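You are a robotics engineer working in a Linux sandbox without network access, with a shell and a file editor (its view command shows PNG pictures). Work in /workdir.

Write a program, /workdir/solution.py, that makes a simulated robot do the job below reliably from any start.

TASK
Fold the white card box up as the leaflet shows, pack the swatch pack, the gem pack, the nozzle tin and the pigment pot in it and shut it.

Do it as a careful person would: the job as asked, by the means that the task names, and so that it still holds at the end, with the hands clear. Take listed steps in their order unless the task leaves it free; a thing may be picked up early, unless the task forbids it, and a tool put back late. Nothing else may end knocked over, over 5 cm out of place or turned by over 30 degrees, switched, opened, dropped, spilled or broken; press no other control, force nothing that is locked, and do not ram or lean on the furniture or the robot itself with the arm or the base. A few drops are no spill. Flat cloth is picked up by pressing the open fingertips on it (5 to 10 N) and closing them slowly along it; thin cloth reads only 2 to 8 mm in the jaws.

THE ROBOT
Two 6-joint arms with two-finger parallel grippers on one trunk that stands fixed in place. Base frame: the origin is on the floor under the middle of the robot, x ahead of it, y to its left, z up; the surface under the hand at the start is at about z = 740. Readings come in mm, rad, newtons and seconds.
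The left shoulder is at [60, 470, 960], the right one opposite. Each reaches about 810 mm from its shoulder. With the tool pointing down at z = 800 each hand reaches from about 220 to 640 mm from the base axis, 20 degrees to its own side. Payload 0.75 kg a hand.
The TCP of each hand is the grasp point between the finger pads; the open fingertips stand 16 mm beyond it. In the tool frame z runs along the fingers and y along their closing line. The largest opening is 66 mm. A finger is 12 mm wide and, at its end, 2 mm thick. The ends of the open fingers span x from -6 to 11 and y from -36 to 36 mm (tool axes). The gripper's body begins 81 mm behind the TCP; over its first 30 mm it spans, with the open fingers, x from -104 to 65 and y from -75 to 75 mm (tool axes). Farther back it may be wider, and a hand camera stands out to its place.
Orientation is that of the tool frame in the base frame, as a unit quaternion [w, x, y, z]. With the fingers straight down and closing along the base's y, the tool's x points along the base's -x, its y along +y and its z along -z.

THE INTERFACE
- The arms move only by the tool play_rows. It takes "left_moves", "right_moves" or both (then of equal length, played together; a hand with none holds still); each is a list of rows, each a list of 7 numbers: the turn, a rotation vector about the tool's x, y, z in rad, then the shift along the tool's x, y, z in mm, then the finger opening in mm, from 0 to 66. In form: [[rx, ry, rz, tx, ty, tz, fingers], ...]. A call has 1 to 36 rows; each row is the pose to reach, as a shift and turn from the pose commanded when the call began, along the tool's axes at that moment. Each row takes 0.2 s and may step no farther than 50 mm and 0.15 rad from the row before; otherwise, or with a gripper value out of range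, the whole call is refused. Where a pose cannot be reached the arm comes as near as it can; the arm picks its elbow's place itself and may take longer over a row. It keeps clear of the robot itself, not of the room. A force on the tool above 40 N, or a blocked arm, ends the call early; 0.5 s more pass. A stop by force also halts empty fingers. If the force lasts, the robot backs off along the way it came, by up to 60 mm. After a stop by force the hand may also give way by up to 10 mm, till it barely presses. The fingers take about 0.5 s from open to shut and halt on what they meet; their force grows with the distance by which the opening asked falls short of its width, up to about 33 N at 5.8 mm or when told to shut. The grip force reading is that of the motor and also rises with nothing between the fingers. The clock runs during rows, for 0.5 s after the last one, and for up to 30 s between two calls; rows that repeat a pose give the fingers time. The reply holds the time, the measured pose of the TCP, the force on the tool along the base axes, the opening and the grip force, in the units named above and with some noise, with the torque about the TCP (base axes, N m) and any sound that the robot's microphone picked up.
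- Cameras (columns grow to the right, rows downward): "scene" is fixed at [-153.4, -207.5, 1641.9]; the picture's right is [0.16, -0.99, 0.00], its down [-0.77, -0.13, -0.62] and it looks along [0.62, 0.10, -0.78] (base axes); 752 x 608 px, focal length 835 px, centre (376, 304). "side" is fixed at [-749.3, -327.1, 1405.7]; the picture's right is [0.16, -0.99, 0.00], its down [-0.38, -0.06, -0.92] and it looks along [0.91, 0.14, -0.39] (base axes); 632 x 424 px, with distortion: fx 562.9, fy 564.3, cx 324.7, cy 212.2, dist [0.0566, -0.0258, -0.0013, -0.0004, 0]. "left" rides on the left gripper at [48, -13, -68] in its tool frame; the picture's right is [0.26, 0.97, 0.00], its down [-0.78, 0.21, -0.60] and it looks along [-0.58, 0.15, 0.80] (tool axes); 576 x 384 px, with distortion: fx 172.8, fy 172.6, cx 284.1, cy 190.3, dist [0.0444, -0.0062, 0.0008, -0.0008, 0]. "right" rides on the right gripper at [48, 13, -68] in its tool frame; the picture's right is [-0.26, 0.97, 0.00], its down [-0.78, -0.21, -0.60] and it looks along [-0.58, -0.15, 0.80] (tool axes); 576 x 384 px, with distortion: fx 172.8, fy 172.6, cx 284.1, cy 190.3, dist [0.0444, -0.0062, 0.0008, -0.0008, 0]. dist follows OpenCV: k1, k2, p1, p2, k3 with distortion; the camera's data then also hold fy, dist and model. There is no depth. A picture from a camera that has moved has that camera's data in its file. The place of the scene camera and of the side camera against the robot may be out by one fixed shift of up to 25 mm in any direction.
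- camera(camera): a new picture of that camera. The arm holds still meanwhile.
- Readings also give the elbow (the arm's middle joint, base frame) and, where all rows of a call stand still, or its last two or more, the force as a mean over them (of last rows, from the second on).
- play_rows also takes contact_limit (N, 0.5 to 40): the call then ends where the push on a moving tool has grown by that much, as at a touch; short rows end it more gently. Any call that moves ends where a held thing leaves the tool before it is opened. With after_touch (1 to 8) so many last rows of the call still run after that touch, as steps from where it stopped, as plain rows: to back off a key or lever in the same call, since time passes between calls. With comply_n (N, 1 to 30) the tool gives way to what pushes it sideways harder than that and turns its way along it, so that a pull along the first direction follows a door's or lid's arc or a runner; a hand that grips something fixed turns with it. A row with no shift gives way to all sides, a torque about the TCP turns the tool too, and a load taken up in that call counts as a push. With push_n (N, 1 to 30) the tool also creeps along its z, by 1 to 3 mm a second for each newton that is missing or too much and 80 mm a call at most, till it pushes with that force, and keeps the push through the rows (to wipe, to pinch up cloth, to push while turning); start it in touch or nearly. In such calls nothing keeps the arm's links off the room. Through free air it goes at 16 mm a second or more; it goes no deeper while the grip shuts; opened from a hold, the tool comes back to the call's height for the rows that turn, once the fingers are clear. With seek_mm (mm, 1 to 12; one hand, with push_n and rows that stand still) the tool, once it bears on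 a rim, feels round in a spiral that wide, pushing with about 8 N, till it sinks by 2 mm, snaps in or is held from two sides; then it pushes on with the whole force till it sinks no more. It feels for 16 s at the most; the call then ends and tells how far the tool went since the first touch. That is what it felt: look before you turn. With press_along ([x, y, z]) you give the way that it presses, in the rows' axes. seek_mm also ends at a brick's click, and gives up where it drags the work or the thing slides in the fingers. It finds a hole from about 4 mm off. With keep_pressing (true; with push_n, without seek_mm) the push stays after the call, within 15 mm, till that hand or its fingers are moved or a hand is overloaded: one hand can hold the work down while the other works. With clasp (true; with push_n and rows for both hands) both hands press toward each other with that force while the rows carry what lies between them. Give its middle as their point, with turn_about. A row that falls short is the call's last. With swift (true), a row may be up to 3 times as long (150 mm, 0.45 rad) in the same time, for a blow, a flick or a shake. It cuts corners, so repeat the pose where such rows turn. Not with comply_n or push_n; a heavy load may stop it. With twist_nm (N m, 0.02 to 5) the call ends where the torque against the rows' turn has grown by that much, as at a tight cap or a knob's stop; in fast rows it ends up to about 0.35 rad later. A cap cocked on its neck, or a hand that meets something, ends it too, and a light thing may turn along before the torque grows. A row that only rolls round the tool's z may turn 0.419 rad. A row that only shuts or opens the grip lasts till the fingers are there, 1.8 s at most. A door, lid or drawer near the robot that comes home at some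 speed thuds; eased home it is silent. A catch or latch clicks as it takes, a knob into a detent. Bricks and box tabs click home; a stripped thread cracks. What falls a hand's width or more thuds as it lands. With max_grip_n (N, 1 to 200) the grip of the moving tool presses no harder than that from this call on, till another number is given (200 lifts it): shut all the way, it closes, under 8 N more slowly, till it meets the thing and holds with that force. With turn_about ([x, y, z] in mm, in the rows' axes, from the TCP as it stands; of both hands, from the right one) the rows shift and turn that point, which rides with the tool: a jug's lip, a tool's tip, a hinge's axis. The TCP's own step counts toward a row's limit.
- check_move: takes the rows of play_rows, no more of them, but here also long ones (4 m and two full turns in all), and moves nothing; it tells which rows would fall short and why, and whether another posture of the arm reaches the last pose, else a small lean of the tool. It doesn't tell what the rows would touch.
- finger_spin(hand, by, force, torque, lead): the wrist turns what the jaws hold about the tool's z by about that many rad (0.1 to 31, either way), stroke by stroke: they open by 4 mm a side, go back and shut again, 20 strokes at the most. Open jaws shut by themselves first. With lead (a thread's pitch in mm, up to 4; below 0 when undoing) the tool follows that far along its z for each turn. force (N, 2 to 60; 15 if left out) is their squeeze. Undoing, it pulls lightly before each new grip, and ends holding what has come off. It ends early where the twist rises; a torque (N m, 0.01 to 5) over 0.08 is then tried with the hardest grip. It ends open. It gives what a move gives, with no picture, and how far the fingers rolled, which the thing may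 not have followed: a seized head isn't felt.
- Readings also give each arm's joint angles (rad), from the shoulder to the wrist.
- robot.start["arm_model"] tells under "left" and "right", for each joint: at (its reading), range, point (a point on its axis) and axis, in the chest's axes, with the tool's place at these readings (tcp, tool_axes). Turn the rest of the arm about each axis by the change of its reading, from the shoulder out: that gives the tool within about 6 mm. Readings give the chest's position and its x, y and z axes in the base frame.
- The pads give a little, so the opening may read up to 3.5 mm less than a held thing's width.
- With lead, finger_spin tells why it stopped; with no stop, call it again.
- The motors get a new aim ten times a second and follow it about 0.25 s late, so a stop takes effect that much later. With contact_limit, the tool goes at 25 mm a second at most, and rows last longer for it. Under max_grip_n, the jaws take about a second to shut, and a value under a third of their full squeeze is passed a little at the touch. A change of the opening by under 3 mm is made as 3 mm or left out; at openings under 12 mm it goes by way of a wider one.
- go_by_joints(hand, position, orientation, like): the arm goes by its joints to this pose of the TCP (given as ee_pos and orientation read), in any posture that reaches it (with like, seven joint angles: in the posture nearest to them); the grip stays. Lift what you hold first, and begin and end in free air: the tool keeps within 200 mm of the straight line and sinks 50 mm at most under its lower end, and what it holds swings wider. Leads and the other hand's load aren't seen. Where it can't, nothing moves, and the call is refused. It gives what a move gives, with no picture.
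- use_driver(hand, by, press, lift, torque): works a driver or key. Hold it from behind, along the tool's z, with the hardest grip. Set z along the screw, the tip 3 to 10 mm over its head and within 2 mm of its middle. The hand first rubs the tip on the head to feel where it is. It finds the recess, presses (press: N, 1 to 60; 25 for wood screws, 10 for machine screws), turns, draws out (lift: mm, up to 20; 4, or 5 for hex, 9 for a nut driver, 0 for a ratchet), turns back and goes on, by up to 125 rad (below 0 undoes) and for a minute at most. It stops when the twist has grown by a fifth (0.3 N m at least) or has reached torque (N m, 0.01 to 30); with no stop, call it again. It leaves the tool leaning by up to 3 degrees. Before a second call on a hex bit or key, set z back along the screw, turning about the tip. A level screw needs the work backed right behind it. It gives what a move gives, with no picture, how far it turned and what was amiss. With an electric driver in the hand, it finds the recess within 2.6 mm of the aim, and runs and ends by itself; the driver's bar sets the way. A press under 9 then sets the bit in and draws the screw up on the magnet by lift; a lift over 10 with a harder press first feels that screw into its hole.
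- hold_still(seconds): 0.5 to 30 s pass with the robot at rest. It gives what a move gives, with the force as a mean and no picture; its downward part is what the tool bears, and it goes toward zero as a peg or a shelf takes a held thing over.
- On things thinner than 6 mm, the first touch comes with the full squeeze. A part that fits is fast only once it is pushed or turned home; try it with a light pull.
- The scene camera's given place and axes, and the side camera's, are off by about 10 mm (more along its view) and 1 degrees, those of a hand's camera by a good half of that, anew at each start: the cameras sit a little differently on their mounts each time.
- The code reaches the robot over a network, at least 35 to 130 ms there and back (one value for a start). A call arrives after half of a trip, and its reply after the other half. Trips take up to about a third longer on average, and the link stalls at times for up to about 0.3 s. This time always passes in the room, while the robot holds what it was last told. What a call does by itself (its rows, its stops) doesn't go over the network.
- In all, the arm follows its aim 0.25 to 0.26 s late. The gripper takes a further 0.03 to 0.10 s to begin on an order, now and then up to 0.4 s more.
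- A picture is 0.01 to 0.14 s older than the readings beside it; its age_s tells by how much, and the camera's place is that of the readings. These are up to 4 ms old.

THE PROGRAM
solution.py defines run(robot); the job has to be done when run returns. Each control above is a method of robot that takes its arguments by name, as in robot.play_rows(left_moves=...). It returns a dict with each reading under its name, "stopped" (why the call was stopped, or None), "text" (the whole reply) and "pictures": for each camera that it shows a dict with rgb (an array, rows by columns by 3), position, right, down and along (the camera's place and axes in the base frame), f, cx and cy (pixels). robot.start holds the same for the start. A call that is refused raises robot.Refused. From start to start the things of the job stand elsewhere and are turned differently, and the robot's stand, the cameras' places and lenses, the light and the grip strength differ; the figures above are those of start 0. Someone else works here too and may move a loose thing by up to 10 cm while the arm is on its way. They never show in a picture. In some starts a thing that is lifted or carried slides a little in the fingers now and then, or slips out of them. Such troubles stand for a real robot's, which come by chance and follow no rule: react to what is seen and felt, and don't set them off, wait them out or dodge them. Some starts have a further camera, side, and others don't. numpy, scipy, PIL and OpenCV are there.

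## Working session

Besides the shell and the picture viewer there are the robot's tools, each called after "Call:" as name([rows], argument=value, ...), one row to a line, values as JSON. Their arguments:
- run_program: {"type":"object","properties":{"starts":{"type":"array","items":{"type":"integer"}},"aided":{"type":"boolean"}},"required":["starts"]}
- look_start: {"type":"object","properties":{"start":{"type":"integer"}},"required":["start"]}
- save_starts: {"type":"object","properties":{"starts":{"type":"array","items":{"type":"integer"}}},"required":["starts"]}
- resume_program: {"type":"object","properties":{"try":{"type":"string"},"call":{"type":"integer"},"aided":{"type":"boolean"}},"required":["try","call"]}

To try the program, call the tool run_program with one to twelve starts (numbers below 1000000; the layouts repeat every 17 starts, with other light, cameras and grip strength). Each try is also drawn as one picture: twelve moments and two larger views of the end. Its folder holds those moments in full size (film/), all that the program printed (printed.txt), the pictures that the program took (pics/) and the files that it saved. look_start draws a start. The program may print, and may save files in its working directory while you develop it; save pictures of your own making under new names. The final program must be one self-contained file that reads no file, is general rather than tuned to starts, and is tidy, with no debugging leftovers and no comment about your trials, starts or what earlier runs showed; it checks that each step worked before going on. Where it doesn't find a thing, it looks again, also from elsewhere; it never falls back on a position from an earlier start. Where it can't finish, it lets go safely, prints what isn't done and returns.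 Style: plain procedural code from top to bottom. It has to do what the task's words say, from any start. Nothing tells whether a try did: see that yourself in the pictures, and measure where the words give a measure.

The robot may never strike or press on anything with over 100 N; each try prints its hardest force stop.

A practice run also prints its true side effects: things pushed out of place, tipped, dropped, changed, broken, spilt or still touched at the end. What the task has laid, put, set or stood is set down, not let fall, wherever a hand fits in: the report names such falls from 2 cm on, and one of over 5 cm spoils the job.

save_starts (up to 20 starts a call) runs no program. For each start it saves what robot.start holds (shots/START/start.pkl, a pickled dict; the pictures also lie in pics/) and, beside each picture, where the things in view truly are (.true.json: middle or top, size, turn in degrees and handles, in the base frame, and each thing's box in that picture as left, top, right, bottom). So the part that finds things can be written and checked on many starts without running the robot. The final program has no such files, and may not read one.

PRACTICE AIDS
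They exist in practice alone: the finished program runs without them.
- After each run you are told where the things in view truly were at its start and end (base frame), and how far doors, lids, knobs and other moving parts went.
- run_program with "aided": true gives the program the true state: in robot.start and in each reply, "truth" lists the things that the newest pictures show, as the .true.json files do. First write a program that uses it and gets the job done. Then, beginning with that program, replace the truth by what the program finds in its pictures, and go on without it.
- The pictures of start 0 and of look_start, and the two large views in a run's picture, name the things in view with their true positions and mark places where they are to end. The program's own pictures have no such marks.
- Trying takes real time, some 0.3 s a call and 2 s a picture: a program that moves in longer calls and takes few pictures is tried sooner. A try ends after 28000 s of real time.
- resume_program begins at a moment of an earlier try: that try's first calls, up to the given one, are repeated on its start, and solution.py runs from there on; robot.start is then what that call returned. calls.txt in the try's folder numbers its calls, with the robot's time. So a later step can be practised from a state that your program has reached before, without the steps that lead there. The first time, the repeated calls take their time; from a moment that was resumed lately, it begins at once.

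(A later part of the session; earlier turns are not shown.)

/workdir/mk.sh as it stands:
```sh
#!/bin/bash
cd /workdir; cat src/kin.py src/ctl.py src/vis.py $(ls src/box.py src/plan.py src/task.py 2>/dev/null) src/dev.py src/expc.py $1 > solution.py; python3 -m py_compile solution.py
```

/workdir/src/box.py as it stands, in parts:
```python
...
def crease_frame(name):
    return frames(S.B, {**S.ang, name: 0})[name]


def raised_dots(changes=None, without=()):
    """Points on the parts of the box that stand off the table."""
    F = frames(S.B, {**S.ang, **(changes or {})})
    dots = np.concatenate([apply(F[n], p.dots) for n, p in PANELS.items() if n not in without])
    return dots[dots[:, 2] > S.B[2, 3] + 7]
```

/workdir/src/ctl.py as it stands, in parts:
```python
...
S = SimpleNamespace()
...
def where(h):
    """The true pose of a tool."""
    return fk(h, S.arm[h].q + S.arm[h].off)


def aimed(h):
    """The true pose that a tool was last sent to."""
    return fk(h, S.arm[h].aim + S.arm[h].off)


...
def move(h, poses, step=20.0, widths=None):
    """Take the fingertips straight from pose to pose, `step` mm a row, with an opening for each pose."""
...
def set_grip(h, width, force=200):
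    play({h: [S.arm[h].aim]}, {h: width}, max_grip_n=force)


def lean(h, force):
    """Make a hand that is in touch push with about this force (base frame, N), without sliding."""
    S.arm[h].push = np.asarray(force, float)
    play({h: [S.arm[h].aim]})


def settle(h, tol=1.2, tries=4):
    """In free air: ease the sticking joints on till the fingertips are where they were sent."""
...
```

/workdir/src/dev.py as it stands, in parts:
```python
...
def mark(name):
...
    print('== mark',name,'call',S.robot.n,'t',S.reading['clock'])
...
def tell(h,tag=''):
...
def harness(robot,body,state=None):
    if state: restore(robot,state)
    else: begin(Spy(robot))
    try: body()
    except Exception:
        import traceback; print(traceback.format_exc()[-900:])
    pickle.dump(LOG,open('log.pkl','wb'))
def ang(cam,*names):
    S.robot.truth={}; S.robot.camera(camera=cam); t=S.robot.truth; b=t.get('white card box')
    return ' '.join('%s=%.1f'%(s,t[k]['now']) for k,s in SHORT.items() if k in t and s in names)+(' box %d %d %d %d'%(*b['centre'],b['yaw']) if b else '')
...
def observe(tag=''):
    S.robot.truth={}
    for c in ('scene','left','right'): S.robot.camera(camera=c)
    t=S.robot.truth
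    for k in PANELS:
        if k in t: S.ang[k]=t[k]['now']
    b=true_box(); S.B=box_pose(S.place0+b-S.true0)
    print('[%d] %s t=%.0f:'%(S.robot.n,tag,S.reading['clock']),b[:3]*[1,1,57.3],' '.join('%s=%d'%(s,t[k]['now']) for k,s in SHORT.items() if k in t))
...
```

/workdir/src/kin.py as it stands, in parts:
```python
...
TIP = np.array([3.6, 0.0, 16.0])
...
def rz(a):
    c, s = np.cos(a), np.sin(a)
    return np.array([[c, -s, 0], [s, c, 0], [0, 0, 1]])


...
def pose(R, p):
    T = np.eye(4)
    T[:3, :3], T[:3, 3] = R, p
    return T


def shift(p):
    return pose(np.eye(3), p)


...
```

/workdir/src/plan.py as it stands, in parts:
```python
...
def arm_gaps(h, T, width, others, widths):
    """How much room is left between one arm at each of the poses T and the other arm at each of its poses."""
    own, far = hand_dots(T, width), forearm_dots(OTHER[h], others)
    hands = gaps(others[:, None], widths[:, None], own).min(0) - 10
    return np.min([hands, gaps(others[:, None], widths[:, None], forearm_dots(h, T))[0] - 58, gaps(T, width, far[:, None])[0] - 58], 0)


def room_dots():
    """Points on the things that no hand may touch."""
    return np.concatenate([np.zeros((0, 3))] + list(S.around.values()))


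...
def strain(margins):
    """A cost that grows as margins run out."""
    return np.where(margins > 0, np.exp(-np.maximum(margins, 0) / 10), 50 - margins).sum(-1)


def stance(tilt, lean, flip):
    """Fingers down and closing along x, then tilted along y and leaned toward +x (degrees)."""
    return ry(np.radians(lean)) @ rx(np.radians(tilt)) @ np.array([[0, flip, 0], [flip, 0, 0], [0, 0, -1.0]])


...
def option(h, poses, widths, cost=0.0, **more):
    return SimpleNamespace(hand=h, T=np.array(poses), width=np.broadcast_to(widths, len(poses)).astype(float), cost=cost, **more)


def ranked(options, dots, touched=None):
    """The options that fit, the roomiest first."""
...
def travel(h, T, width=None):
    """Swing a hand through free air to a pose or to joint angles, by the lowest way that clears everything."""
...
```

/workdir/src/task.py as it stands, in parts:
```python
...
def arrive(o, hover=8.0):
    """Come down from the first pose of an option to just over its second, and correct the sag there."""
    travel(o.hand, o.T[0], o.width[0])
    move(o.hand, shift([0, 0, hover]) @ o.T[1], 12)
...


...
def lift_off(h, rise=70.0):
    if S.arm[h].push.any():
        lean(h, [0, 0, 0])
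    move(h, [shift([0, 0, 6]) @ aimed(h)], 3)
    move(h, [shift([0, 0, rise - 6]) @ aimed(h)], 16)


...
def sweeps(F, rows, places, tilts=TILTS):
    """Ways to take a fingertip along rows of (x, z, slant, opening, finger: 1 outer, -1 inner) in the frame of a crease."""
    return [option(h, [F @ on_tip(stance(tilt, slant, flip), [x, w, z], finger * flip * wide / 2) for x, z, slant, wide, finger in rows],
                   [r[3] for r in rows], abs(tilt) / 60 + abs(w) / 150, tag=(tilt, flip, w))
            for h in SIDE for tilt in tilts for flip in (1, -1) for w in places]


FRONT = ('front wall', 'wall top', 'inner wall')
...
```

```bash
cd /workdir && cat src/plan.py src/task.py src/dev.py src/expc.py
```

```text
# ---------------------------------------------------------------- choosing postures that fit

BODY = np.array([[[-24, -76, -96], [26, 76, -71]], [[-138, -25, -133], [15, 25, -93]], [[20, -29, -88], [64, 29, -54]], [[-28, -28, -232], [28, 28, -96]]], float)
PARK = np.array([0.1, 0.0, 1.6, 0.0, 1.4, 0.1])
PLATFORM_X, PLATFORM_Z = 186.0, 862.0


def block_dots(lo, hi, step=30):
    axes = [np.linspace(a, b, int(np.ceil((b - a) / step)) + 1) for a, b in zip(lo, hi)]
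    P = np.stack(np.meshgrid(*axes), -1).reshape(-1, 3)
    return P[((P == lo) | (P == hi)).sum(1) >= 2]


BODY_DOTS = np.concatenate([block_dots(lo, hi) for lo, hi in BODY])
FINGER_DOTS = np.array([[x0 + (x1 - x0) * f, 2 + 26 * f, 16 - 70 * f] for x0, x1 in ((-1.4, -26), (8.5, 26)) for f in (0.25, 0.5, 0.75, 1)])


def carry(T, P):
    """Points P of the frames T (..., 4, 4) in the base frame."""
    return P @ np.swapaxes(T[..., :3, :3], -1, -2) + T[..., None, :3, 3]


def hand_dots(T, width):
    fingers = FINGER_DOTS + np.multiply.outer(np.broadcast_to(width, T.shape[:-2]), [[0, 0.5, 0]])
    return np.concatenate([carry(T, BODY_DOTS), carry(T, fingers), carry(T, fingers * [1, -1, 1])], -2)


def gaps(T, width, dots):
    """For each tool pose, how near the points come to the hand's body and to its fingers."""
    if dots.shape[-2] == 0:
        return np.full((2,) + T.shape[:-2], 99.0)
    x, y, z = np.moveaxis((dots - T[..., None, :3, 3]).astype(np.float32) @ T[..., :3, :3].astype(np.float32), -1, 0)
    y = np.abs(y)
    body = np.min([np.maximum(np.maximum(np.abs(x - (a[0] + b[0]) / 2) - (b[0] - a[0]) / 2, y - b[1]),
                              np.abs(z - (a[2] + b[2]) / 2) - (b[2] - a[2]) / 2).min(-1) for a, b in BODY.tolist()], 0)
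    y, up = y - np.asarray(width, np.float32)[..., None] / 2, np.minimum(16 - z, 68)
    finger = np.max([z - 16, -72 - z, 0.08 * up - y, 0.93 * (y - 2 - 0.39 * up), 0.95 * (x - 8.5 - 0.26 * up), 0.95 * (-1.4 - 0.36 * up - x)], 0)
    return np.array([body, finger.min(-1)])


def reach(h, T):
    """Joint angles for many tool poses, and for each how many mm it has to spare."""
    s = SIDE[h]
    w = T[..., :3, 3] - HAND * T[..., :3, 2] - shoulder(h)
    far = np.linalg.norm(w, axis=-1)
    e = np.arccos(np.clip((far ** 2 - UPPER ** 2 - FORE ** 2) / (2 * UPPER * FORE), -1, 1))
    a = np.arccos(w[..., 2] / far) - np.arctan2(FORE * np.sin(e), UPPER + FORE * np.cos(e))
    yaw = np.arctan2(w[..., 1], w[..., 0])
    F = Rot.from_euler('ZY', np.stack([yaw, a + e], -1).reshape(-1, 2)).as_matrix().reshape(w.shape + (3,))
    M = np.swapaxes(F, -1, -2) @ T[..., :3, :3]
    q = np.stack([s * yaw, a - BEND, e + BEND, s * np.arctan2(M[..., 1, 2], M[..., 0, 2]), np.arccos(np.clip(M[..., 2, 2], -1, 1)),
                  s * np.arctan2(M[..., 2, 1], -M[..., 2, 0])], -1) - S.arm[h].off
    room = np.min([597 - far, 200 * (Q_HI[1] - 0.01 - q[..., 1]), 150 * (q[..., 4] - 0.2),
                   150 * np.minimum(Q_HI - q, q - Q_LO)[..., 2:].min(-1)], 0)
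    return q, room


def forearm_dots(h, T):
    """Points along the forearm, from the wrist back, for tool poses T."""
    wrist = T[..., :3, 3] - HAND * T[..., :3, 2]
    w = wrist - shoulder(h)
    half = np.linalg.norm(w, axis=-1, keepdims=True) / 2
    elbow = shoulder(h) + w / 2 + unit(UP - unit(w) * unit(w)[..., 2:]) * np.sqrt(np.maximum(303 ** 2 - half ** 2, 0))
    return wrist[..., None, :] + (elbow - wrist)[..., None, :] * np.linspace(0, 0.6, 6)[:, None]


def arm_gaps(h, T, width, others, widths):
    """How much room is left between one arm at each of the poses T and the other arm at each of its poses."""
    own, far = hand_dots(T, width), forearm_dots(OTHER[h], others)
    hands = gaps(others[:, None], widths[:, None], own).min(0) - 10
    return np.min([hands, gaps(others[:, None], widths[:, None], forearm_dots(h, T))[0] - 58, gaps(T, width, far[:, None])[0] - 58], 0)


def room_dots():
    """Points on the things that no hand may touch."""
    return np.concatenate([np.zeros((0, 3))] + list(S.around.values()))


def leeway(h, T, width, dots, touched=None):
    """The least margins (reach, table, platform, things) of paths T (count, steps, 4, 4); the fingers may meet `touched`."""
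    q, room = reach(h, T)
    margins = np.full((len(T), 4), -99.0)
    margins[:, 0] = room.min(1) - 500 * (np.abs(np.diff(q, axis=1, prepend=q[:, :1])).max((1, 2)) > 2)
    ok = margins[:, 0] > 0
    T, width = T[ok], np.broadcast_to(width, T.shape[:2])[ok]
    P = hand_dots(T, width)
    margins[ok, 1] = P[..., :len(BODY_DOTS), 2].min((1, 2), initial=999) - S.B[2, 3] - 7
    margins[ok, 2] = np.maximum(P[..., 0] - PLATFORM_X, P[..., 2] - PLATFORM_Z).min((1, 2), initial=99)
    near = np.full(len(T), 99.0)
    for k in range(T.shape[1] if len(T) else 0):
        body, finger = gaps(T[:, k], width[:, k], dots[k] if isinstance(dots, list) else dots)
        near = np.min([near, body - 4, 2 * finger], 0)
        if touched is not None:
            near = np.minimum(near, gaps(T[:, k], width[:, k], touched[k])[0] - 2)
    margins[ok, 3] = near
    return margins


def strain(margins):
    """A cost that grows as margins run out."""
    return np.where(margins > 0, np.exp(-np.maximum(margins, 0) / 10), 50 - margins).sum(-1)


def stance(tilt, lean, flip):
    """Fingers down and closing along x, then tilted along y and leaned toward +x (degrees)."""
    return ry(np.radians(lean)) @ rx(np.radians(tilt)) @ np.array([[0, flip, 0], [flip, 0, 0], [0, 0, -1.0]])


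def on_tip(R, point, across=0.0, down=-UP):
    """The tool pose with the lower corner of a fingertip (`across` along the tool's y) at a point."""
    corner = TIP + [5 * np.clip(8 * (down @ R[:, 0]), -1, 1), across, 0]
    return pose(R, np.asarray(point, float) - R @ corner)


def option(h, poses, widths, cost=0.0, **more):
    return SimpleNamespace(hand=h, T=np.array(poses), width=np.broadcast_to(widths, len(poses)).astype(float), cost=cost, **more)


def ranked(options, dots, touched=None):
    """The options that fit, the roomiest first."""
    for h in SIDE:
        own = [o for o in options if o.hand == h]
        if own:
            margins = leeway(h, np.array([o.T for o in own]), np.array([o.width for o in own]), dots, touched)
            for o, m in zip(own, margins):
                o.margins, o.score = m, o.cost + strain(m)
    return sorted([o for o in options if o.score < 50], key=lambda o: o.score)


def best(options, dots, touched, what):
    found = ranked(options, dots, touched)
    if not found:
        raise Trouble('no posture fits to ' + what)
    return found[0]


def holds(panel, spots, near):
    """Ways to press the fingertips on a panel that lies on the table."""
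    F, out = frames(S.B, S.ang)[panel], []
    for h in SIDE:
        home = F[:3, :3].T @ (shoulder(h) - F[:3, 3])
        for way in np.arctan2(home[1], home[0]) + np.radians([-75, -50, -25, 0, 25, 50, 75]):
            for tilt in (8, 18, 28, 38):
                for flip in (1, -1):
                    R = rz(way + np.pi / 2) @ stance(tilt, 0, flip)
                    for r, w in spots:
                        T = F @ on_tip(R, [r, w, CARD / 2])
                        for width in (60, 26):
                            cost = np.linalg.norm((T[:3, 3] - near)[:2]) / 250 + 0.25 * (width < 60) + tilt / 150
                            out.append(option(h, [shift([0, 0, 70]) @ T, T], width, cost))
    return out


def best_pair(workers, holders, what):
    """The best way to work with one hand while the other holds."""
    pick, least = None, 50
    for w in workers[:40]:
        others = [o for o in holders if o.hand != w.hand and o.score + w.score < least][:600]
        if others:
            gap = arm_gaps(w.hand, w.T, w.width, np.array([o.T[-1] for o in others]), np.array([o.width[-1] for o in others])).min(1)
            total = w.score + np.array([o.score for o in others]) + 1.5 * strain(gap[:, None])
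            if total.min() < least:
                pick, least = (w, others[total.argmin()], gap[total.argmin()]), total.min()
    if pick is None:
        raise Trouble('no two postures fit to ' + what)
    S.talk and print('  pair', what, pick[0].hand, pick[0].tag, pick[0].margins, 'hold', apply(inv(S.B) @ pick[1].T[-1], TIP), inv(S.B)[:3, :3] @ pick[1].T[-1][:3, 2], pick[1].width[0], pick[1].margins, 'gap %.0f' % pick[2])
    return pick[:2]


def travel(h, T, width=None):
    """Swing a hand through free air to a pose or to joint angles, by the lowest way that clears everything."""
    a, other = S.arm[h], OTHER[h]
    if a.adrift:
        anchor(h, a.aim)
    goal = reach(h, T)[0] if T.ndim == 2 else T
    width = a.grip if width is None else width
    dots = np.concatenate([raised_dots(), room_dots()])

    def over(q, rise):
        T = fk(h, q + a.off)
        inward = unit((shoulder(h) - T[:3, 3]) * [1, 1, 0])
        return next((q for q, room in (reach(h, shift(rise * UP + d * inward) @ T) for d in (0, 20, 40, 70, 100)) if room > 0), PARK)
    ways = [[goal]] + [[over(a.aim, z), over(goal, z), goal] for z in (50, 110)] + [[over(a.aim, 110), PARK, over(goal, 110), goal]]
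    scores = []
    for way in ways:
        stops = [a.aim] + way
        path = np.array([fk(h, p + (q - p) * f + a.off) for p, q in zip(stops, stops[1:]) for f in np.linspace(0, 1, 3 + int(8 * np.abs(q - p).max()))])
        P = hand_dots(path, width)
        gap = np.min([gaps(path, np.full(len(path), width), dots).min(0), P[..., 2].min(1) - S.B[2, 3] - 25,
                      arm_gaps(h, path, np.full(len(path), width), aimed(other)[None], np.array([S.arm[other].grip]))[0] + 10,
                      np.maximum(P[..., 0] - PLATFORM_X, P[..., 2] - PLATFORM_Z).min(1) + 10], 0)
        scores.append(min(gap.min() - min(gap[0], gap[-1], 22) + 4, 0))
        if scores[-1] == 0:
            break
    swing({h: ways[int(np.argmax(scores))]}, {h: width})

# ---------------------------------------------------------------- folding

TILTS = (-40, -30, -20, -10, 0, 10, 20, 30, 40)


def arrive(o, hover=8.0):
    """Come down from the first pose of an option to just over its second, and correct the sag there."""
    travel(o.hand, o.T[0], o.width[0])
    move(o.hand, shift([0, 0, hover]) @ o.T[1], 12)
    e=lambda: fmt(apply(where(o.hand),TIP)-apply(aimed(o.hand),TIP),1); p=e(); n=S.robot.n; settle(o.hand); 0 and print('   settle',p,S.robot.n-n,e())


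def press(o, force):
    arrive(o)
    move(o.hand, shift([0, 0, -1]) @ o.T[1], 2.5)
    lean(o.hand, [0, 0, -force])


def lift_off(h, rise=70.0):
    if S.arm[h].push.any():
        lean(h, [0, 0, 0])
    move(h, [shift([0, 0, 6]) @ aimed(h)], 3)
    move(h, [shift([0, 0, rise - 6]) @ aimed(h)], 16)


def park(h):
    if np.abs(S.arm[h].aim - PARK).max() > 0.01:
        travel(h, PARK)


def crease(name, angle, spots):
    """Start a fold of a flat panel: one finger pins the card by the crease, the other nips the edge, and the hand rolls."""
    F, length, options = crease_frame(name), PANELS[name].length, []
    wide, steps = min(length + 13, 66), np.linspace(0, angle, 4)
    for tilt in TILTS:
        for flip in (1, -1):
            for w in spots:
                start = on_tip(stance(tilt, 3, flip), [length + 5 - wide, w, CARD / 2], -flip * wide / 2)
                poses = [F @ shift([0, 0, 70]) @ start] + [F @ pitch(a) @ start for a in steps]
                options += [option(h, poses, wide, abs(tilt) / 100 + abs(w) / 300, tag=(tilt, flip, w)) for h in SIDE]
    o = best(options, np.concatenate([raised_dots(), room_dots()]), None, 'crease the ' + name)
    h = o.hand
    print('  crease', name, h, o.tag, o.margins)
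    park(OTHER[h])
    press(o, 18)
    set_grip(h, 0, 11)
    move(h, [shift([0, 0, -1]) @ T for T in o.T[2:]], 3)
    print('   width', S.reading[h + '_grip_width'])
    lean(h, [0, 0, -6])
    set_grip(h, 66)
    lift_off(h)
    S.ang[name] = 0.45 * angle


def work_held(name, options, angles, panel, spots, what):
    """Choose how one hand folds a panel through the angles while the other holds, and put the holding hand down."""
    dots = [np.concatenate([raised_dots(a, without=name), room_dots()]) for a in angles]
    swept = [raised_dots(a) for a in angles]
    workers = ranked(options, dots, swept)
    near = frames(S.B, S.ang)[name[0]][:3, 3]
    holders = ranked(holds(panel, spots, near), np.unique(np.concatenate(swept + [room_dots()]).round(), axis=0))
    worker, holder = best_pair(workers, holders, what)
    park(worker.hand)
    press(holder, 15)
    arrive(worker, 3)
    return worker


BASE_SPOTS = [(r, w) for r in (-35, -10, 15, 35) for w in (-44, -22, 0, 22, 44)]


def fold_up(name, top, panel, spots, places, ease=None, hold=5):
    """Push a creased panel over to the angle `top` with the pad of the outer finger and hold it there to set the fold."""
    F, length, now = crease_frame(name), PANELS[name].length, S.ang[name]
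    steps = np.linspace(now, top, int((top - now) / 16) + 2)

    def tip(a):
        c, s = np.cos(np.radians(a)), np.sin(np.radians(a))
        return (length * c - 4, max(length * s - 12, 2)) if a < 72 else ((length - 11) * c + 1.5 * s, (length - 11) * s - 1.5 * c)
    x, z = tip(now)
    path = [(x + 12, z + 70), (x + 12, z)] + [tip(a) for a in steps]
    widths = np.interp(np.r_[now, now, steps], [20, 40, 70], [66, 60, 30])
    options = [o for slant in (3, 15) for o in sweeps(F, [(x, z, slant, wide, 1) for (x, z), wide in zip(path, widths)], places)]
    o = work_held([name], options, [{name: a} for a in np.r_[now, now, steps]], panel, spots, 'fold the ' + name)
    h, force = o.hand, 0.0
    move(h, o.T[1:], 4, o.width[1:])
    own = apply(inv(o.T[-1]) @ F, [path[-1][0], o.tag[2], path[-1][1]])
    for _ in range(5):
        x, _, z = apply(inv(F) @ where(h), own)
        short = top - np.degrees(np.arctan2(z, x) % (2 * np.pi) + 1.5 / np.hypot(x, z))
        tell(h,'short %.1f force %.1f '%(short,force)+ang(h,SHORT[name],'F+','F-')[:-21])
        if short < 2 or force > (22 if top > 120 else 2):
            break
        force += min(0.8 * short, 8 if top > 120 else 3)
        lean(h, force * (F @ pitch(top))[:3, 2])
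    note(S.robot.hold_still(seconds=hold))
    tell(h,ang(h,SHORT[name],'F+','F-'))
    lean(h, [0, 0, 0])
    back = [k for k in range(len(steps) + 1, 1, -1) if steps[k - 2] > 0.58 * top - 25] + [1] * (now > 50)
    move(h, o.T[back[:-1] if ease else back], 8, o.width[back[:-1] if ease else back])
    if ease:
        x, z = tip(ease)
        move(h, [F @ shift([x + d, o.tag[2], z - 8]) @ shift(-apply(inv(F) @ o.T[-1], own)) @ inv(F) @ o.T[-1] for d in (26, 15)], 4, 30)
    S.ang[name] = ease or 0.58 * top
    lift_off(h)
    return h


def fold_ear(name, top=164):
    """Swing an ear in with the pad of one finger, low down so that the side wall stays upright."""
    wall, F = PANELS[name].parent, crease_frame(name)
    out, inward = F[:3, 0], unit(F[:3, 2] * [1, 1, 0])
    G = pose(np.array([-inward, np.cross(UP, -inward), UP]).T, apply(F, [0, -27 * np.sign(F[2, 1]), 0]) + 7 * UP)
    sense = np.sign(out @ G[:3, 1])
    steps = np.r_[S.ang[name], S.ang[name], np.linspace(S.ang[name], top, 9)]
    a = np.radians(steps)
    clear = np.r_[22, 22, 3 + 5 * np.abs(np.sin(a[2:]))]
    ahead, inside = 42 * np.cos(a) + clear * np.sin(a), 42 * np.sin(a) - clear * np.cos(a)
    rise = np.r_[70, np.zeros(len(steps) - 1)]
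    away = np.interp(steps, [90, 160], [0, -12])
    options = [option(h, [G @ shift([-n, sense * r, z]) @ pose(stance(-sense * tilt, slant + more, flip), [0, 0, 0]) @ shift(-TIP - [0, flip * 23, 0])
                          for r, n, z, more in zip(ahead, inside, rise, away)], 46, abs(tilt - 25) / 40 + abs(slant - 5) / 30, tag=(tilt, slant, flip))
               for h in SIDE for tilt in (15, 20, 25, 30, 35) for slant in (0, 5, 10) for flip in (1, -1)]
    o = work_held([name, wall], options, [{name: a} for a in steps], 'base', BASE_SPOTS, 'fold the ' + name)
    h = o.hand
    move(h, o.T[1:], 5)
    S.robot.hold_still(seconds=3)
    move(h, o.T[[9, 8, 7, 6, 5]], 8)
    S.ang[name] = 85
    lift_off(h)
    return h


def sweeps(F, rows, places, tilts=TILTS):
    """Ways to take a fingertip along rows of (x, z, slant, opening, finger: 1 outer, -1 inner) in the frame of a crease."""
    return [option(h, [F @ on_tip(stance(tilt, slant, flip), [x, w, z], finger * flip * wide / 2) for x, z, slant, wide, finger in rows],
                   [r[3] for r in rows], abs(tilt) / 60 + abs(w) / 150, tag=(tilt, flip, w))
            for h in SIDE for tilt in tilts for flip in (1, -1) for w in places]


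FRONT = ('front wall', 'wall top', 'inner wall')


def fold_front():
    F, now = crease_frame('front wall'), tuple(S.ang[n] for n in FRONT)
    shapes = [now, now, now, (7, 2, 16), (15, 5, 19), (26, 9, 22), (38, 12, 24), (55, 12, 24), (75, 12, 24), (90, 12, 24)]
    edges = [apply(inv(F) @ frames(S.B, {**S.ang, **dict(zip(FRONT, a))})['inner wall'], [50.6, 0, 0])[[0, 2]] for a in shapes]
    tips = [(edges[0][0] + 10, 70), (edges[0][0] + 10, 1.5)] + [(x - 4, max(z - 13, 1.5)) for x, z in edges[2:7]] + [(36, 72), (16, 72), (-4, 72)]
    options = sweeps(F, [(x, z, 12 if k < 7 else 5, 66 if k < 7 else 50, 1) for k, (x, z) in enumerate(tips)], (-10, 0, 10))
    o = work_held(list(FRONT), options, [dict(zip(FRONT, a)) for a in shapes], 'base', BASE_SPOTS, 'raise the front wall')
    h = o.hand
    move(h, o.T[1:], 4, o.width[1:]); tell(h,ang(h,'S+','S-','F+','F-','fw','top','in')[:-21])
    S.robot.hold_still(seconds=3)
    move(h, [o.T[7], shift(F[:3, :3] @ [35, 0, 0]) @ o.T[7]], 10, 66)
    lift_off(h, 50)
    observe()
    mark('front1')
    return h


def drag(goal, panel='base'):
    """Slide the box to a pose (x, y, heading) with the fingertips pressed on it."""
    now = np.array([S.B[0, 3], S.B[1, 3], np.arctan2(S.B[1, 0], S.B[0, 0])])
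    steps = [box_pose(np.r_[now + (goal - now) * f, S.B[2, 3]]) @ inv(S.B) for f in np.linspace(0, 1, 5)]
    options = [o for o in holds(panel, [(0, 0), (30, 0), (-30, 0), (0, 40), (0, -40)], S.B[:3, 3]) if o.width[0] > 50]
    for o in options:
        o.T, o.width = np.array([o.T[0]] + [D @ o.T[1] for D in steps]), np.full(6, 66.0)
    own = raised_dots()
    o = best(options, [np.concatenate([apply(D, own), room_dots()]) for D in steps[:1] + steps], None, 'slide the box')
    park(OTHER[o.hand])
    press(o, 5)
    start = apply(where(o.hand), TIP) - apply(aimed(o.hand), TIP)
    move(o.hand, [shift([0, 0, -1]) @ T for T in o.T[2:]], 6)
    lag = start - apply(where(o.hand), TIP) + apply(aimed(o.hand), TIP)
    move(o.hand, shift(lag * [1, 1, 0]) @ aimed(o.hand), 4)
    tell(o.hand)
    S.B = steps[-1] @ S.B
    lift_off(o.hand)

import pickle, os, time
np.set_printoptions(precision=1, suppress=True, linewidth=200)
LOG=[]; S.talk=0
class Spy:
    def __init__(s,robot,n=0): s.r=robot; s.start=robot.start; s.Refused=robot.Refused; s.n=n; s.truth={}; s.see(robot.start)
    def see(s,r):
        for t in r.get('truth') or []: s.truth[t['name'].replace('white card box ','')]=t
    def __getattr__(s,k):
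        def f(**kw):
            s.n+=1
            r=getattr(s.r,k)(**kw)
            for a in r:
                if not any(w in a for w in ('left','right','chest','clock','stopped','text','pictures','truth','taken')): print('   ##',s.n,a,r[a])
            if r.get('stopped'): print('   ##',s.n,r['stopped'][:70])
            if k=='camera':
                s.see(r)
            LOG.append(dict(n=s.n,call=k,kw=kw if k=='camera' else None,r={a:b for a,b in r.items() if a not in('pictures','text')},arm={h:dict(vars(a)) for h,a in S.arm.items()},B=getattr(S,'B',None),ang=dict(getattr(S,'ang',{}))))
            return r
        return f
def mark(name):
    pickle.dump((S.robot.n,{k:v for k,v in vars(S).items() if k not in('robot','talk')}),open('state_%s.pkl'%name,'wb'))
    print('== mark',name,'call',S.robot.n,'t',S.reading['clock'])
def restore(robot,path):
    n,d=pickle.load(open(path,'rb')); vars(S).update(d); S.robot=Spy(robot,n); S.carrying=False
    for a in S.arm.values(): vars(a).setdefault('adrift',False)
SHORT={'right side':'S+','left side':'S-','right front ear':'F+','left front ear':'F-','right back ear':'B+','left back ear':'B-','front wall':'fw','wall top':'top','inner wall':'in','back wall':'bw','lid':'lid','right lid wing':'W+','left lid wing':'W-','lid flap':'flap'}
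def peek(tag='',cams=('scene',)):
    S.robot.truth={}
    for c in cams: S.robot.camera(camera=c)
    t=S.robot.truth; b=t.get('white card box')
    print('[%d] %s:'%(S.robot.n,tag),b and (b['centre'],b['yaw'],b['tilt']),' '.join('%s=%d'%(s,t[k]['now']) for k,s in SHORT.items() if k in t))
def fmt(v,d=0): return ','.join('%.*f'%(d,x) for x in v)
def tell(h,tag=''):
    Bi=inv(S.B); a=apply(Bi@where(h),TIP); print(' ',tag,h[0],fmt(a),'miss',fmt(a-apply(Bi@aimed(h),TIP),1),'F',fmt(Bi[:3,:3]@S.reading[h+'_wrist_force']),'w%.0f'%S.reading[h+'_grip_width'])
def true_box():
    b=S.robot.truth['white card box']; return np.array([*b['centre'][:2],np.radians(b['yaw']-90),740.])
def harness(robot,body,state=None):
    if state: restore(robot,state)
    else: begin(Spy(robot))
    try: body()
    except Exception:
        import traceback; print(traceback.format_exc()[-900:])
    pickle.dump(LOG,open('log.pkl','wb'))
def ang(cam,*names):
    S.robot.truth={}; S.robot.camera(camera=cam); t=S.robot.truth; b=t.get('white card box')
    return ' '.join('%s=%.1f'%(s,t[k]['now']) for k,s in SHORT.items() if k in t and s in names)+(' box %d %d %d %d'%(*b['centre'],b['yaw']) if b else '')
def about(p,axis,a):
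    R=turn(unit(axis)*np.radians(a)); return pose(R,np.array(p,float)-R@np.array(p,float))
def rebox(true0=(451,-26,-268)):
    peek('rebox',('scene',)); S.B=box_pose(S.places[0]+(true_box()-[true0[0],true0[1],np.radians(true0[2]),740]))
def observe(tag=''):
    S.robot.truth={}
    for c in ('scene','left','right'): S.robot.camera(camera=c)
    t=S.robot.truth
    for k in PANELS:
        if k in t: S.ang[k]=t[k]['now']
    b=true_box(); S.B=box_pose(S.place0+b-S.true0)
    print('[%d] %s t=%.0f:'%(S.robot.n,tag,S.reading['clock']),b[:3]*[1,1,57.3],' '.join('%s=%d'%(s,t[k]['now']) for k,s in SHORT.items() if k in t))
def truth_start():
    S.ang={k:0.0 for k in PANELS}; S.true0=np.array([451,-26,np.radians(-268),740.]); S.place0=S.places[0].copy()
    S.around={k:np.array([[x,y,z] for x in (-25,0,25) for y in (-25,0,25) for z in (0,10)])+c for k,c in dict(a=[340,253,750],b=[545,210,750],c=[527,305,750],d=[620,288,750]).items()}
def calib():
    S.places=[true_box()]; S.B=box_pose(S.places[0]); S.views=[]; S.mounts={}
    for h in SIDE:
        S.mounts[h]=fit_mount(h,[prepare(dict(S.robot.start['pictures'][h]),h)]); S.arm[h].mount=MOUNT[h]@dpose(S.mounts[h][0])
    park=np.array([0.1,0.0,1.6,0,1.4,0.1])
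    for h in SIDE: anchor(h,park)
    for h in SIDE:
        s=SIDE[h]; pics=[]
        for k,(u,v,z,fwd,lat,roll) in enumerate([(60,60,170,.2,0,0),(60,40,110,.7,.5,1.2),(20,60,110,.1,.5,-1.2),(20,20,110,.7,-.5,-1.0),(40,60,110,0,-.5,1.4),(0,0,130,.5,0,0)]):
            p=apply(S.B,[-s*u,v,z]); d=unit((p-shoulder(h))*[1,1,0])
            q=joints_for(h,hand_pose(p,-UP+d*fwd+s*np.cross(UP,d)*lat,rz(s*roll)@-d))
            swing({h:q},{h:[66,66,30,66,30,66][k]}); e=(S.arm[h].q-S.arm[h].aim)*1000
            pic=take(h); pics.append(pic); C,H,n=see_flat(pic,S.B)
            if n>60: S.views.append(SimpleNamespace(hand=h,q=pic['q'][h],C=C,H=H,place=0))
        S.mounts[h]=fit_mount(h,pics)
        swing({h:park})
    print(calibrate()); print(S.places[0]*[1,1,57.3,1],true_box()*[1,1,57.3,1])
    mark('cal')
def bp(p,along,xh,local=TIP): return S.B@hand_pose(p,along,np.array(xh,float),np.array(local,float))
```

```bash
cd /workdir && cat > src/exp8.py <<'EOF'
A=('F+','F-','fw','top','in')
def op2():
    F=crease_frame('front wall')
    rows=[(85,130,25,30),(85,70,25,30),(30,80,32,60),(-5,81,36,60),(-24,75,36,48),(-28,64,24,42),(-29,54,14,40),(-30,42,8,38),(-26,30,4,32),(-18,20,0,23),(-11,14,0,14)]
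    o=[o for o in sweeps(F,[r+(-1,) for r in rows],(0,),(0,)) if o.hand=='left' and o.tag[1]==1][0]; h='left'
    move(h,o.T[:2],15,o.width[:2]); settle(h)
    for k in range(2,len(rows)):
        if k==5: S.arm[h].push=np.array([0,0,-4.])
        move(h,o.T[k],4,o.width[k]); tell(h,ang(h,*A)[:-21])
        if where(h)[2,3]-aimed(h)[2,3]>25: return
    mark('pinch')
    set_grip(h,0,15); tell(h,ang(h,*A)[:-21])
    set_grip(h,0,200); tell(h,ang(h,*A)[:-21]+' %.1f'%S.reading['left_finger_force'])
    S.robot.hold_still(seconds=4); tell(h,ang(h,*A)[:-21])
    for f in (12,20,28):
        lean(h,[0,0,-f]); S.robot.hold_still(seconds=1); tell(h,ang(h,*A)[:-21])
    lean(h,[0,0,0])
    set_grip(h,30); lift_off(h); observe()
def run(robot): harness(robot,op2,'/workdir/runs/035_start8/state_front1.pkl')
EOF
./mk.sh src/exp8.py
```

```text
(no output)
```

Call:
resume_program(try="035_start8", call=430, aided=true)

```text
start 8: the program ran to its end; ended at 791 s after 42 calls; force stops 0; side effects: kit box is still touched; picture: runs/036_start8/film.png
truly, at the start (base frame, mm): white card box middle [451.0, -26.0, 741.0], turned -178.0 degrees; swatch pack middle [340.0, 253.0, 750.0], turned -175.0 degrees; white card box inside top [451.0, -28.0, 743.0], turned -178.0 degrees; gem pack middle [545.0, 210.0, 750.0], turned -103.0 degrees; nozzle tin middle [527.0, 305.0, 750.0], turned 120.0 degrees; pigment pot middle [620.0, 288.0, 751.0], turned -149.0 degrees; white card box right side middle [338.0, -31.0, 741.0], turned to -0.0 degrees (shut 90.0, open 0.0); white card box right back ear middle [343.0, -133.0, 741.0], turned to 0.0 degrees (shut 90.0, open 0.0); white card box right front ear middle [334.0, 72.0, 741.0], turned to -0.0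 degrees (shut 90.0, open 0.0); white card box back wall middle [456.0, -129.0, 741.0], turned to -0.0 degrees (shut 90.0, open 0.0); white card box front wall middle [447.0, 77.0, 741.0], turned to -0.0 degrees (shut 90.0, open 0.0); white card box wall top middle [446.0, 107.0, 741.0], turned to -0.0 degrees (shut 90.0, open 0.0); white card box inner wall middle [445.0, 137.0, 741.0], turned to -0.0 degrees (shut 90.0, open 0.0); white card box right lid wing middle [358.0, -234.0, 741.0], turned to 0.0 degrees (shut 90.0, open 0.0); white card box left side middle [564.0, -21.0, 741.0], turned to -0.0 degrees (shut 90.0, open 0.0); white card box lid middle [460.0, -227.0, 741.0], turned to 0.0 degrees (shut 90.0, open 0.0)
truly, at the end (base frame, mm): white card box middle [425.0, 21.0, 741.0], turned -174.0 degrees; swatch pack middle [340.0, 253.0, 750.0], turned -175.0 degrees; white card box inside top [425.0, 20.0, 743.0], turned -174.0 degrees; gem pack middle [545.0, 210.0, 750.0], turned -103.0 degrees; nozzle tin middle [527.0, 305.0, 750.0], turned 120.0 degrees; pigment pot middle [620.0, 288.0, 751.0], turned -149.0 degrees; white card box right back ear middle [377.0, -58.0, 767.0], turned to 89.6 degrees (shut 90.0, open 0.0); white card box inner wall middle [416.0, 106.0, 797.0], turned to 78.6 degrees (shut 90.0, open 0.0); white card box back wall middle [436.0, -81.0, 742.0], turned to 0.0 degrees (shut 90.0, open 0.0); white card box right side middle [340.0, 12.0, 768.0], turned to 91.7 degrees (shut 90.0, open 0.0); white card box wall top middle [413.0, 130.0, 787.0], turned to 33.2 degrees (shut 90.0, open 0.0); white card box left back ear middle [489.0, -43.0, 767.0], turned to 93.5 degrees (shut 90.0, open 0.0); white card box front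 wall middle [415.0, 114.0, 763.0], turned to 52.1 degrees (shut 90.0, open 0.0); white card box left front ear middle [473.0, 101.0, 767.0], turned to 89.4 degrees (shut 90.0, open 0.0); white card box right front ear middle [361.0, 89.0, 767.0], turned to 88.5 degrees (shut 90.0, open 0.0); white card box left side middle [510.0, 31.0, 768.0], turned to 91.7 degrees (shut 90.0, open 0.0)
truly, parts that move: white card box right side turns from 90 (shut) to 0 (open) degrees: -0 at the start, -0 to 159.8 on the way, 91.7 at the end; white card box right back ear turns from 90 (shut) to 0 (open) degrees: 0 at the start, -74.8 to 156.4 on the way, 89.6 at the end; white card box right front ear turns from 90 (shut) to 0 (open) degrees: -0 at the start, -74.8 to 154.1 on the way, 88.5 at the end; white card box back wall turns from 90 (shut) to 0 (open) degrees: -0 at the start, -0 to -0 on the way, 0 at the end; white card box front wall turns from 90 (shut) to 0 (open) degrees: -0 at the start, -0 to 90.6 on the way, 52.1 at the end; white card box wall top turns from 90 (shut) to 0 (open) degrees: -0 at the start, -0 to 60 on the way, 33.2 at the end; white card box inner wall turns from 90 (shut) to 0 (open) degrees: -0 at the start, -0 to 139.4 on the way, 78.6 at the end; white card box right lid wing turns from 90 (shut) to 0 (open) degrees: 0 at the start, 0 to 0.1 on the way, 0.1 at the end
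  F+=88.4 F-=97.1 fw=42.9 top=7.7 in=61. l 132,-4,67 miss 0.3,-3.7,1.1 F 4,3,2 w60
  F+=88.8 F-=97.1 fw=62.1 top=9.5 in=67. l 96,-2,66 miss 0.5,-2.4,1.5 F 5,2,2 w60
  F+=89.1 F-=97.1 fw=73.1 top=10.5 in=71. l 73,-2,64 miss 1.0,-2.2,2.1 F 5,3,3 w50
  F+=89.3 F-=97.1 fw=77.9 top=12.7 in=85. l 69,-3,55 miss 0.8,-2.5,-1.5 F 5,4,4 w42
  F+=89.3 F-=97.1 fw=79.5 top=13.1 in=96. l 67,-3,51 miss 0.3,-2.9,0.0 F 5,2,4 w40
  F+=89.5 F-=97.1 fw=84.5 top=13.3 in=110. l 65,-3,41 miss -0.3,-2.5,-0.3 F 5,3,4 w40
  F+=89.5 F-=96.4 fw=86.4 top=7.4 in=120. l 63,-3,38 miss -3.5,-2.8,7.9 F 8,6,13 w34
   ## 446 stopped in row 3 (left hand): the held thing left the tool; the comman
  F+=90.0 F-=90.1 fw=90.5 top=12.1 in=139. l 67,-3,28 miss -3.2,-3.1,6.5 F 4,2,5 w22
  F+=90.2 F-=90.2 fw=90.6 top=21.1 in=137. l 68,-4,26 miss -4.5,-3.6,10.9 F -3,-1,16 w18
== mark pinch call 450 t 770.8
  F+=90.1 F-=90.1 fw=90.6 top=26.5 in=134. l 69,-4,26 miss -3.6,-3.8,10.4 F -2,1,6 w17
  F+=90.2 F-=90.2 fw=90.6 top=36.1 in=131. 23.3 l 71,-4,25 miss -1.9,-3.7,9.8 F 3,3,9 w14
  F+=90.0 F-=90.0 fw=90.6 top=52.6 in=124. l 71,-4,25 miss -1.9,-3.7,9.8 F 3,3,9 w14
  F+=90.0 F-=90.0 fw=90.5 top=58.0 in=121. l 73,-4,24 miss 0.6,-4.0,8.2 F 2,1,13 w8
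  F+=90.0 F-=90.0 fw=90.5 top=59.1 in=120. l 73,-4,23 miss 0.8,-4.1,7.8 F 4,1,24 w8
  F+=90.0 F-=90.0 fw=90.5 top=59.9 in=119. l 73,-4,23 miss 0.8,-4.2,7.4 F 2,1,30 w8
[472]  t=791: [ 425.   21. -264.] S+=91 S-=91 F+=88 F-=89 B+=89 B-=93 fw=52 top=33 in=78 bw=0
```

```bash
cd /workdir && cat viz/fake.py; cat > src/exp8.py <<'EOF'
A=('F+','F-','fw','top','in')
def body():
    h='left'
    set_grip(h,0,200); S.robot.hold_still(seconds=3); lean(h,[0,0,-12]); lean(h,[0,0,-5]); tell(h,ang(h,*A)[:-21])
    S.ang.update({'front wall':90,'wall top':58,'inner wall':121})
    lift_off('right')
    opts=[]
    for w in (-65,-50,50,65):
        for way in range(0,360,20):
            for tilt in (10,20,30,40):
                for flip in (1,-1):
                  for roll in (0,90):
                    R=rz(np.radians(way))@stance(tilt,0,flip)@rz(np.radians(roll))
                    if abs(R[0,0])<0.75: continue
                    T=S.B@pose(R,np.array([70.5,w,59.3])-R@TIP)
                    opts.append(option('right',[shift([0,0,40])@T,T],0,tilt/60,tag=(w,way,tilt,flip,roll)))
    fit=ranked(opts,room_dots())
    gap=arm_gaps(h,where(h)[None],np.array([10.]),np.array([o.T[-1] for o in fit]),np.zeros(len(fit))).min(1)
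    k=np.argmin([o.score+1.5*strain(np.array([g])) for o,g in zip(fit,gap)]); o=fit[k]; print(o.tag,o.margins,gap[k])
    g='right'
    arrive(o,6); mark('over')
    move(g,shift([0,0,-1])@o.T[1],2.5); tell(g,ang(h,*A)[:-21])
    for f in (8,16,24,30):
        lean(g,[0,0,-f]); S.robot.hold_still(seconds=2); tell(g,ang(h,*A)[:-21])
    set_grip(h,11); S.robot.hold_still(seconds=2); tell(g,ang(h,*A)[:-21])
    set_grip(h,0); S.robot.hold_still(seconds=2); tell(g,ang(h,*A)[:-21])
    lift_off(g)
    lean(h,[0,0,0])
    set_grip(h,30); lift_off(h); observe()
def run(robot): harness(robot,body,'/workdir/runs/036_start8/state_pinch.pkl')
EOF
./mk.sh src/exp8.py; python3 viz/fake.py | tail -20
```

```text
# offline dry run of solution.py with an ideal robot (no physics): checks planning only
import sys,pickle,numpy as np,time
src=open('/workdir/solution.py').read(); exec(src)
class Fake:
    Refused=Exception
    def __init__(s): s.start={}; s.t=0
    def rep(s,**k):
        r={'stopped':None,'clock':s.t}
        for h,a in S.arm.items():
            r[h+'_joint angles']=np.insert(a.aim,2,0); r[h+'_ee_pos']=fk(h,a.aim)[:3,3]; r[h+'_grip_width']=a.grip; r[h+'_wrist_force']=np.zeros(3); r[h+'_finger_force']=0
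        return r
    def play_rows(s,**k): s.t+=.6+.2*max(len(v) for n,v in k.items() if 'moves' in n); return s.rep()
    def __getattr__(s,k): return s.rep
def observe(tag=''): print('t',S.reading['clock'])
def peek(*a): pass
def ang(*a): return ""
def tell(*a): pass
def mark(n): pass
S.talk=1; import os; os.chdir('/tmp'); run(Fake())
(65, 200, 40, 1, 90) [64.9 70.1 20.9 99. ] 1.2890491
t 31.000000000000007
```

Call:
resume_program(try="036_start8", call=450, aided=true)

```text
start 8: the program ran to its end; ended at 790 s after 11 calls; force stops 0; side effects: kit box front is still touched; kit box inner is still touched; picture: runs/037_start8/film.png
truly, at the start (base frame, mm): white card box middle [451.0, -26.0, 741.0], turned -178.0 degrees; swatch pack middle [340.0, 253.0, 750.0], turned -175.0 degrees; white card box inside top [451.0, -28.0, 743.0], turned -178.0 degrees; gem pack middle [545.0, 210.0, 750.0], turned -103.0 degrees; nozzle tin middle [527.0, 305.0, 750.0], turned 120.0 degrees; pigment pot middle [620.0, 288.0, 751.0], turned -149.0 degrees; white card box right side middle [338.0, -31.0, 741.0], turned to -0.0 degrees (shut 90.0, open 0.0); white card box right back ear middle [343.0, -133.0, 741.0], turned to 0.0 degrees (shut 90.0, open 0.0); white card box right front ear middle [334.0, 72.0, 741.0], turned to -0.0 degrees (shut 90.0, open 0.0); white card box back wall middle [456.0, -129.0, 741.0], turned to -0.0 degrees (shut 90.0, open 0.0); white card box front wall middle [447.0, 77.0, 741.0], turned to -0.0 degrees (shut 90.0, open 0.0); white card box wall top middle [446.0, 107.0, 741.0], turned to -0.0 degrees (shut 90.0, open 0.0); white card box inner wall middle [445.0, 137.0, 741.0], turned to -0.0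 degrees (shut 90.0, open 0.0); white card box right lid wing middle [358.0, -234.0, 741.0], turned to 0.0 degrees (shut 90.0, open 0.0); white card box left side middle [564.0, -21.0, 741.0], turned to -0.0 degrees (shut 90.0, open 0.0); white card box lid middle [460.0, -227.0, 741.0], turned to 0.0 degrees (shut 90.0, open 0.0)
truly, at the end (base frame, mm): white card box middle [425.0, 21.0, 742.0], turned -174.0 degrees; swatch pack middle [340.0, 253.0, 750.0], turned -175.0 degrees; white card box inside top [425.0, 20.0, 743.0], turned -174.0 degrees; gem pack middle [545.0, 210.0, 750.0], turned -103.0 degrees; nozzle tin middle [527.0, 305.0, 750.0], turned 120.0 degrees; pigment pot middle [620.0, 288.0, 751.0], turned -149.0 degrees; white card box inner wall middle [418.0, 91.0, 772.0], turned to 120.3 degrees (shut 90.0, open 0.0); white card box front wall middle [417.0, 97.0, 768.0], turned to 90.5 degrees (shut 90.0, open 0.0); white card box wall top middle [417.0, 94.0, 796.0], turned to 59.1 degrees (shut 90.0, open 0.0); white card box right front ear middle [361.0, 88.0, 767.0], turned to 90.0 degrees (shut 90.0, open 0.0); white card box left side middle [510.0, 31.0, 769.0], turned to 91.7 degrees (shut 90.0, open 0.0); white card box right side middle [340.0, 12.0, 769.0], turned to 91.7 degrees (shut 90.0, open 0.0); white card box left back ear middle [489.0, -44.0, 768.0], turned to 93.5 degrees (shut 90.0, open 0.0); white card box right back ear middle [377.0, -58.0, 768.0], turned to 89.6 degrees (shut 90.0, open 0.0); white card box back wall middle [436.0, -81.0, 742.0], turned to -0.6 degrees (shut 90.0, open 0.0); white card box lid middle [447.0, -179.0, 742.0], turned to -0.0 degrees (shut 90.0, open 0.0)
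truly, parts that move: white card box right side turns from 90 (shut) to 0 (open) degrees: -0 at the start, -0 to 91.9 on the way, 91.7 at the end; white card box right back ear turns from 90 (shut) to 0 (open) degrees: 0 at the start, 0 to 89.6 on the way, 89.6 at the end; white card box right front ear turns from 90 (shut) to 0 (open) degrees: -0 at the start, -0 to 90.2 on the way, 90 at the end; white card box back wall turns from 90 (shut) to 0 (open) degrees: -0 at the start, -0.6 to -0 on the way, -0.6 at the end; white card box front wall turns from 90 (shut) to 0 (open) degrees: -0 at the start, -0 to 90.6 on the way, 90.5 at the end; white card box wall top turns from 90 (shut) to 0 (open) degrees: -0 at the start, -0 to 59.1 on the way, 59.1 at the end; white card box inner wall turns from 90 (shut) to 0 (open) degrees: -0 at the start, -0 to 139.4 on the way, 120.3 at the end; white card box right lid wing turns from 90 (shut) to 0 (open) degrees: 0 at the start, 0 to 0 on the way, 0 at the end
  F+=90.0 fw=90.6 top=55.2 in=123. l 74,-4,22 miss 0.9,-3.7,6.8 F 0,-1,5 w8
(65, 180, 40, 1, 90) [32.9 70.1 30.6 99. ] 5.3543816
Traceback (most recent call last):
  File "solution.py", line 966, in harness
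    try: body()
         ~~~~^^
  File "solution.py", line 1027, in body
    arrive(o,6); mark('over')
    ~~~~~~^^^^^
  File "solution.py", line 755, in arrive
    travel(o.hand, o.T[0], o.width[0])
    ~~~~~~^^^^^^^^^^^^^^^^^^^^^^^^^^^^
  File "solution.py", line 746, in travel
    swing({h: ways[int(np.argmax(scores))]}, {h: width})
    ~~~~~^^^^^^^^^^^^^^^^^^^^^^^^^^^^^^^^^^^^^^^^^^^^^^^
  File "solution.py", line 305, in swing
    play(paths, grips)
    ~~~~^^^^^^^^^^^^^^
  File "solution.py", line 239, in play
    raise Trouble(fault)
<run_path>.Trouble: right hand out of reach, approached as far as the arm can row 1 (row 1: the arm would meet the other arm; short by 9.0 mm and 0.017 rad)
```

```bash
cd /workdir && cat > src/exp8.py <<'EOF'
A=('F+','F-','fw','top','in')
def body():
    F=crease_frame('front wall')
    rows=[(85,130,25,30),(85,70,25,30),(30,80,32,60),(-5,81,36,60),(-24,75,36,48),(-28,64,24,42),(-29,54,14,40),(-30,42,8,38),(-26,30,4,32),(-18,20,0,23),(-11,14,0,14)]
    pin=ranked(sweeps(F,[r+(-1,) for r in rows],(-35,-20,0,20,35),(-30,-20,-10,0,10,20,30)),np.concatenate([raised_dots(without=FRONT+('right front ear','left front ear')),room_dots()]))
    pin=[o for o in pin if o.hand=='left' and arm_gaps('left',o.T,o.width,aimed('right')[None],np.array([60.])).min()>5]
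    opts=[]
    for w in (-65,-50,50,65):
        for way in range(0,360,20):
            for tilt in (10,20,30,40):
                for flip in (1,-1):
                  for roll in (0,90):
                    R=rz(np.radians(way))@stance(tilt,0,flip)@rz(np.radians(roll))
                    if abs(R[0,0])<0.75: continue
                    T=S.B@pose(R,np.array([70.5,w,59.3])-R@TIP)
                    opts.append(option('right',[shift([0,0,40])@T,T],0,tilt/60,tag=(w,way,tilt,flip,roll)))
    fit=ranked(opts,room_dots())
    top=None
    for p in pin:
        gap=arm_gaps('left',p.T[-1:],np.array([10.]),np.array([o.T[-1] for o in fit]),np.zeros(len(fit))).min(1)
        gap=np.minimum(gap,arm_gaps('left',p.T[-1:],np.array([10.]),np.array([o.T[0] for o in fit]),np.zeros(len(fit))).min(1))
        sc=p.score+np.array([o.score for o in fit])+3*np.exp(-gap/20)
        if top is None or sc.min()<top[0]: top=(sc.min(),p,fit[sc.argmin()],gap[sc.argmin()])
    _,p,o,gap=top; print(p.tag,p.margins,o.tag,o.margins,gap); h='left'
    travel(h,p.T[0],30)
    move(h,p.T[:2],15,p.width[:2]); settle(h)
    for k in range(2,len(rows)):
        if k==5: S.arm[h].push=np.array([0,0,-4.])
        move(h,p.T[k],4,p.width[k])
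    tell(h,ang(h,*A)[:-21])
    set_grip(h,0,200); S.robot.hold_still(seconds=3); lean(h,[0,0,-12]); lean(h,[0,0,-5]); tell(h,ang(h,*A)[:-21])
    S.ang.update({'front wall':90,'wall top':58,'inner wall':121})
    lift_off('right')
    g='right'
    arrive(o,6); mark('over')
    move(g,shift([0,0,-1])@o.T[1],2.5); tell(g,ang(h,*A)[:-21])
    for f in (8,16,24,30):
        lean(g,[0,0,-f]); S.robot.hold_still(seconds=2); tell(g,ang(h,*A)[:-21])
    set_grip(h,11); S.robot.hold_still(seconds=2); tell(g,ang(h,*A)[:-21])
    set_grip(h,0); S.robot.hold_still(seconds=2); tell(g,ang(h,*A)[:-21])
    lift_off(g)
    lean(h,[0,0,0])
    set_grip(h,30); lift_off(h); observe()
def run(robot): harness(robot,body,'/workdir/runs/035_start8/state_front1.pkl')
EOF
./mk.sh src/exp8.py; python3 viz/fake.py | tail -20
```

```text
(20, 1, -35) [ 5.3 64.2 99.  26.1] (65, 220, 30, -1, 90) [51.9 89.6 61.8 99. ] 30.667492
t 41.6
```

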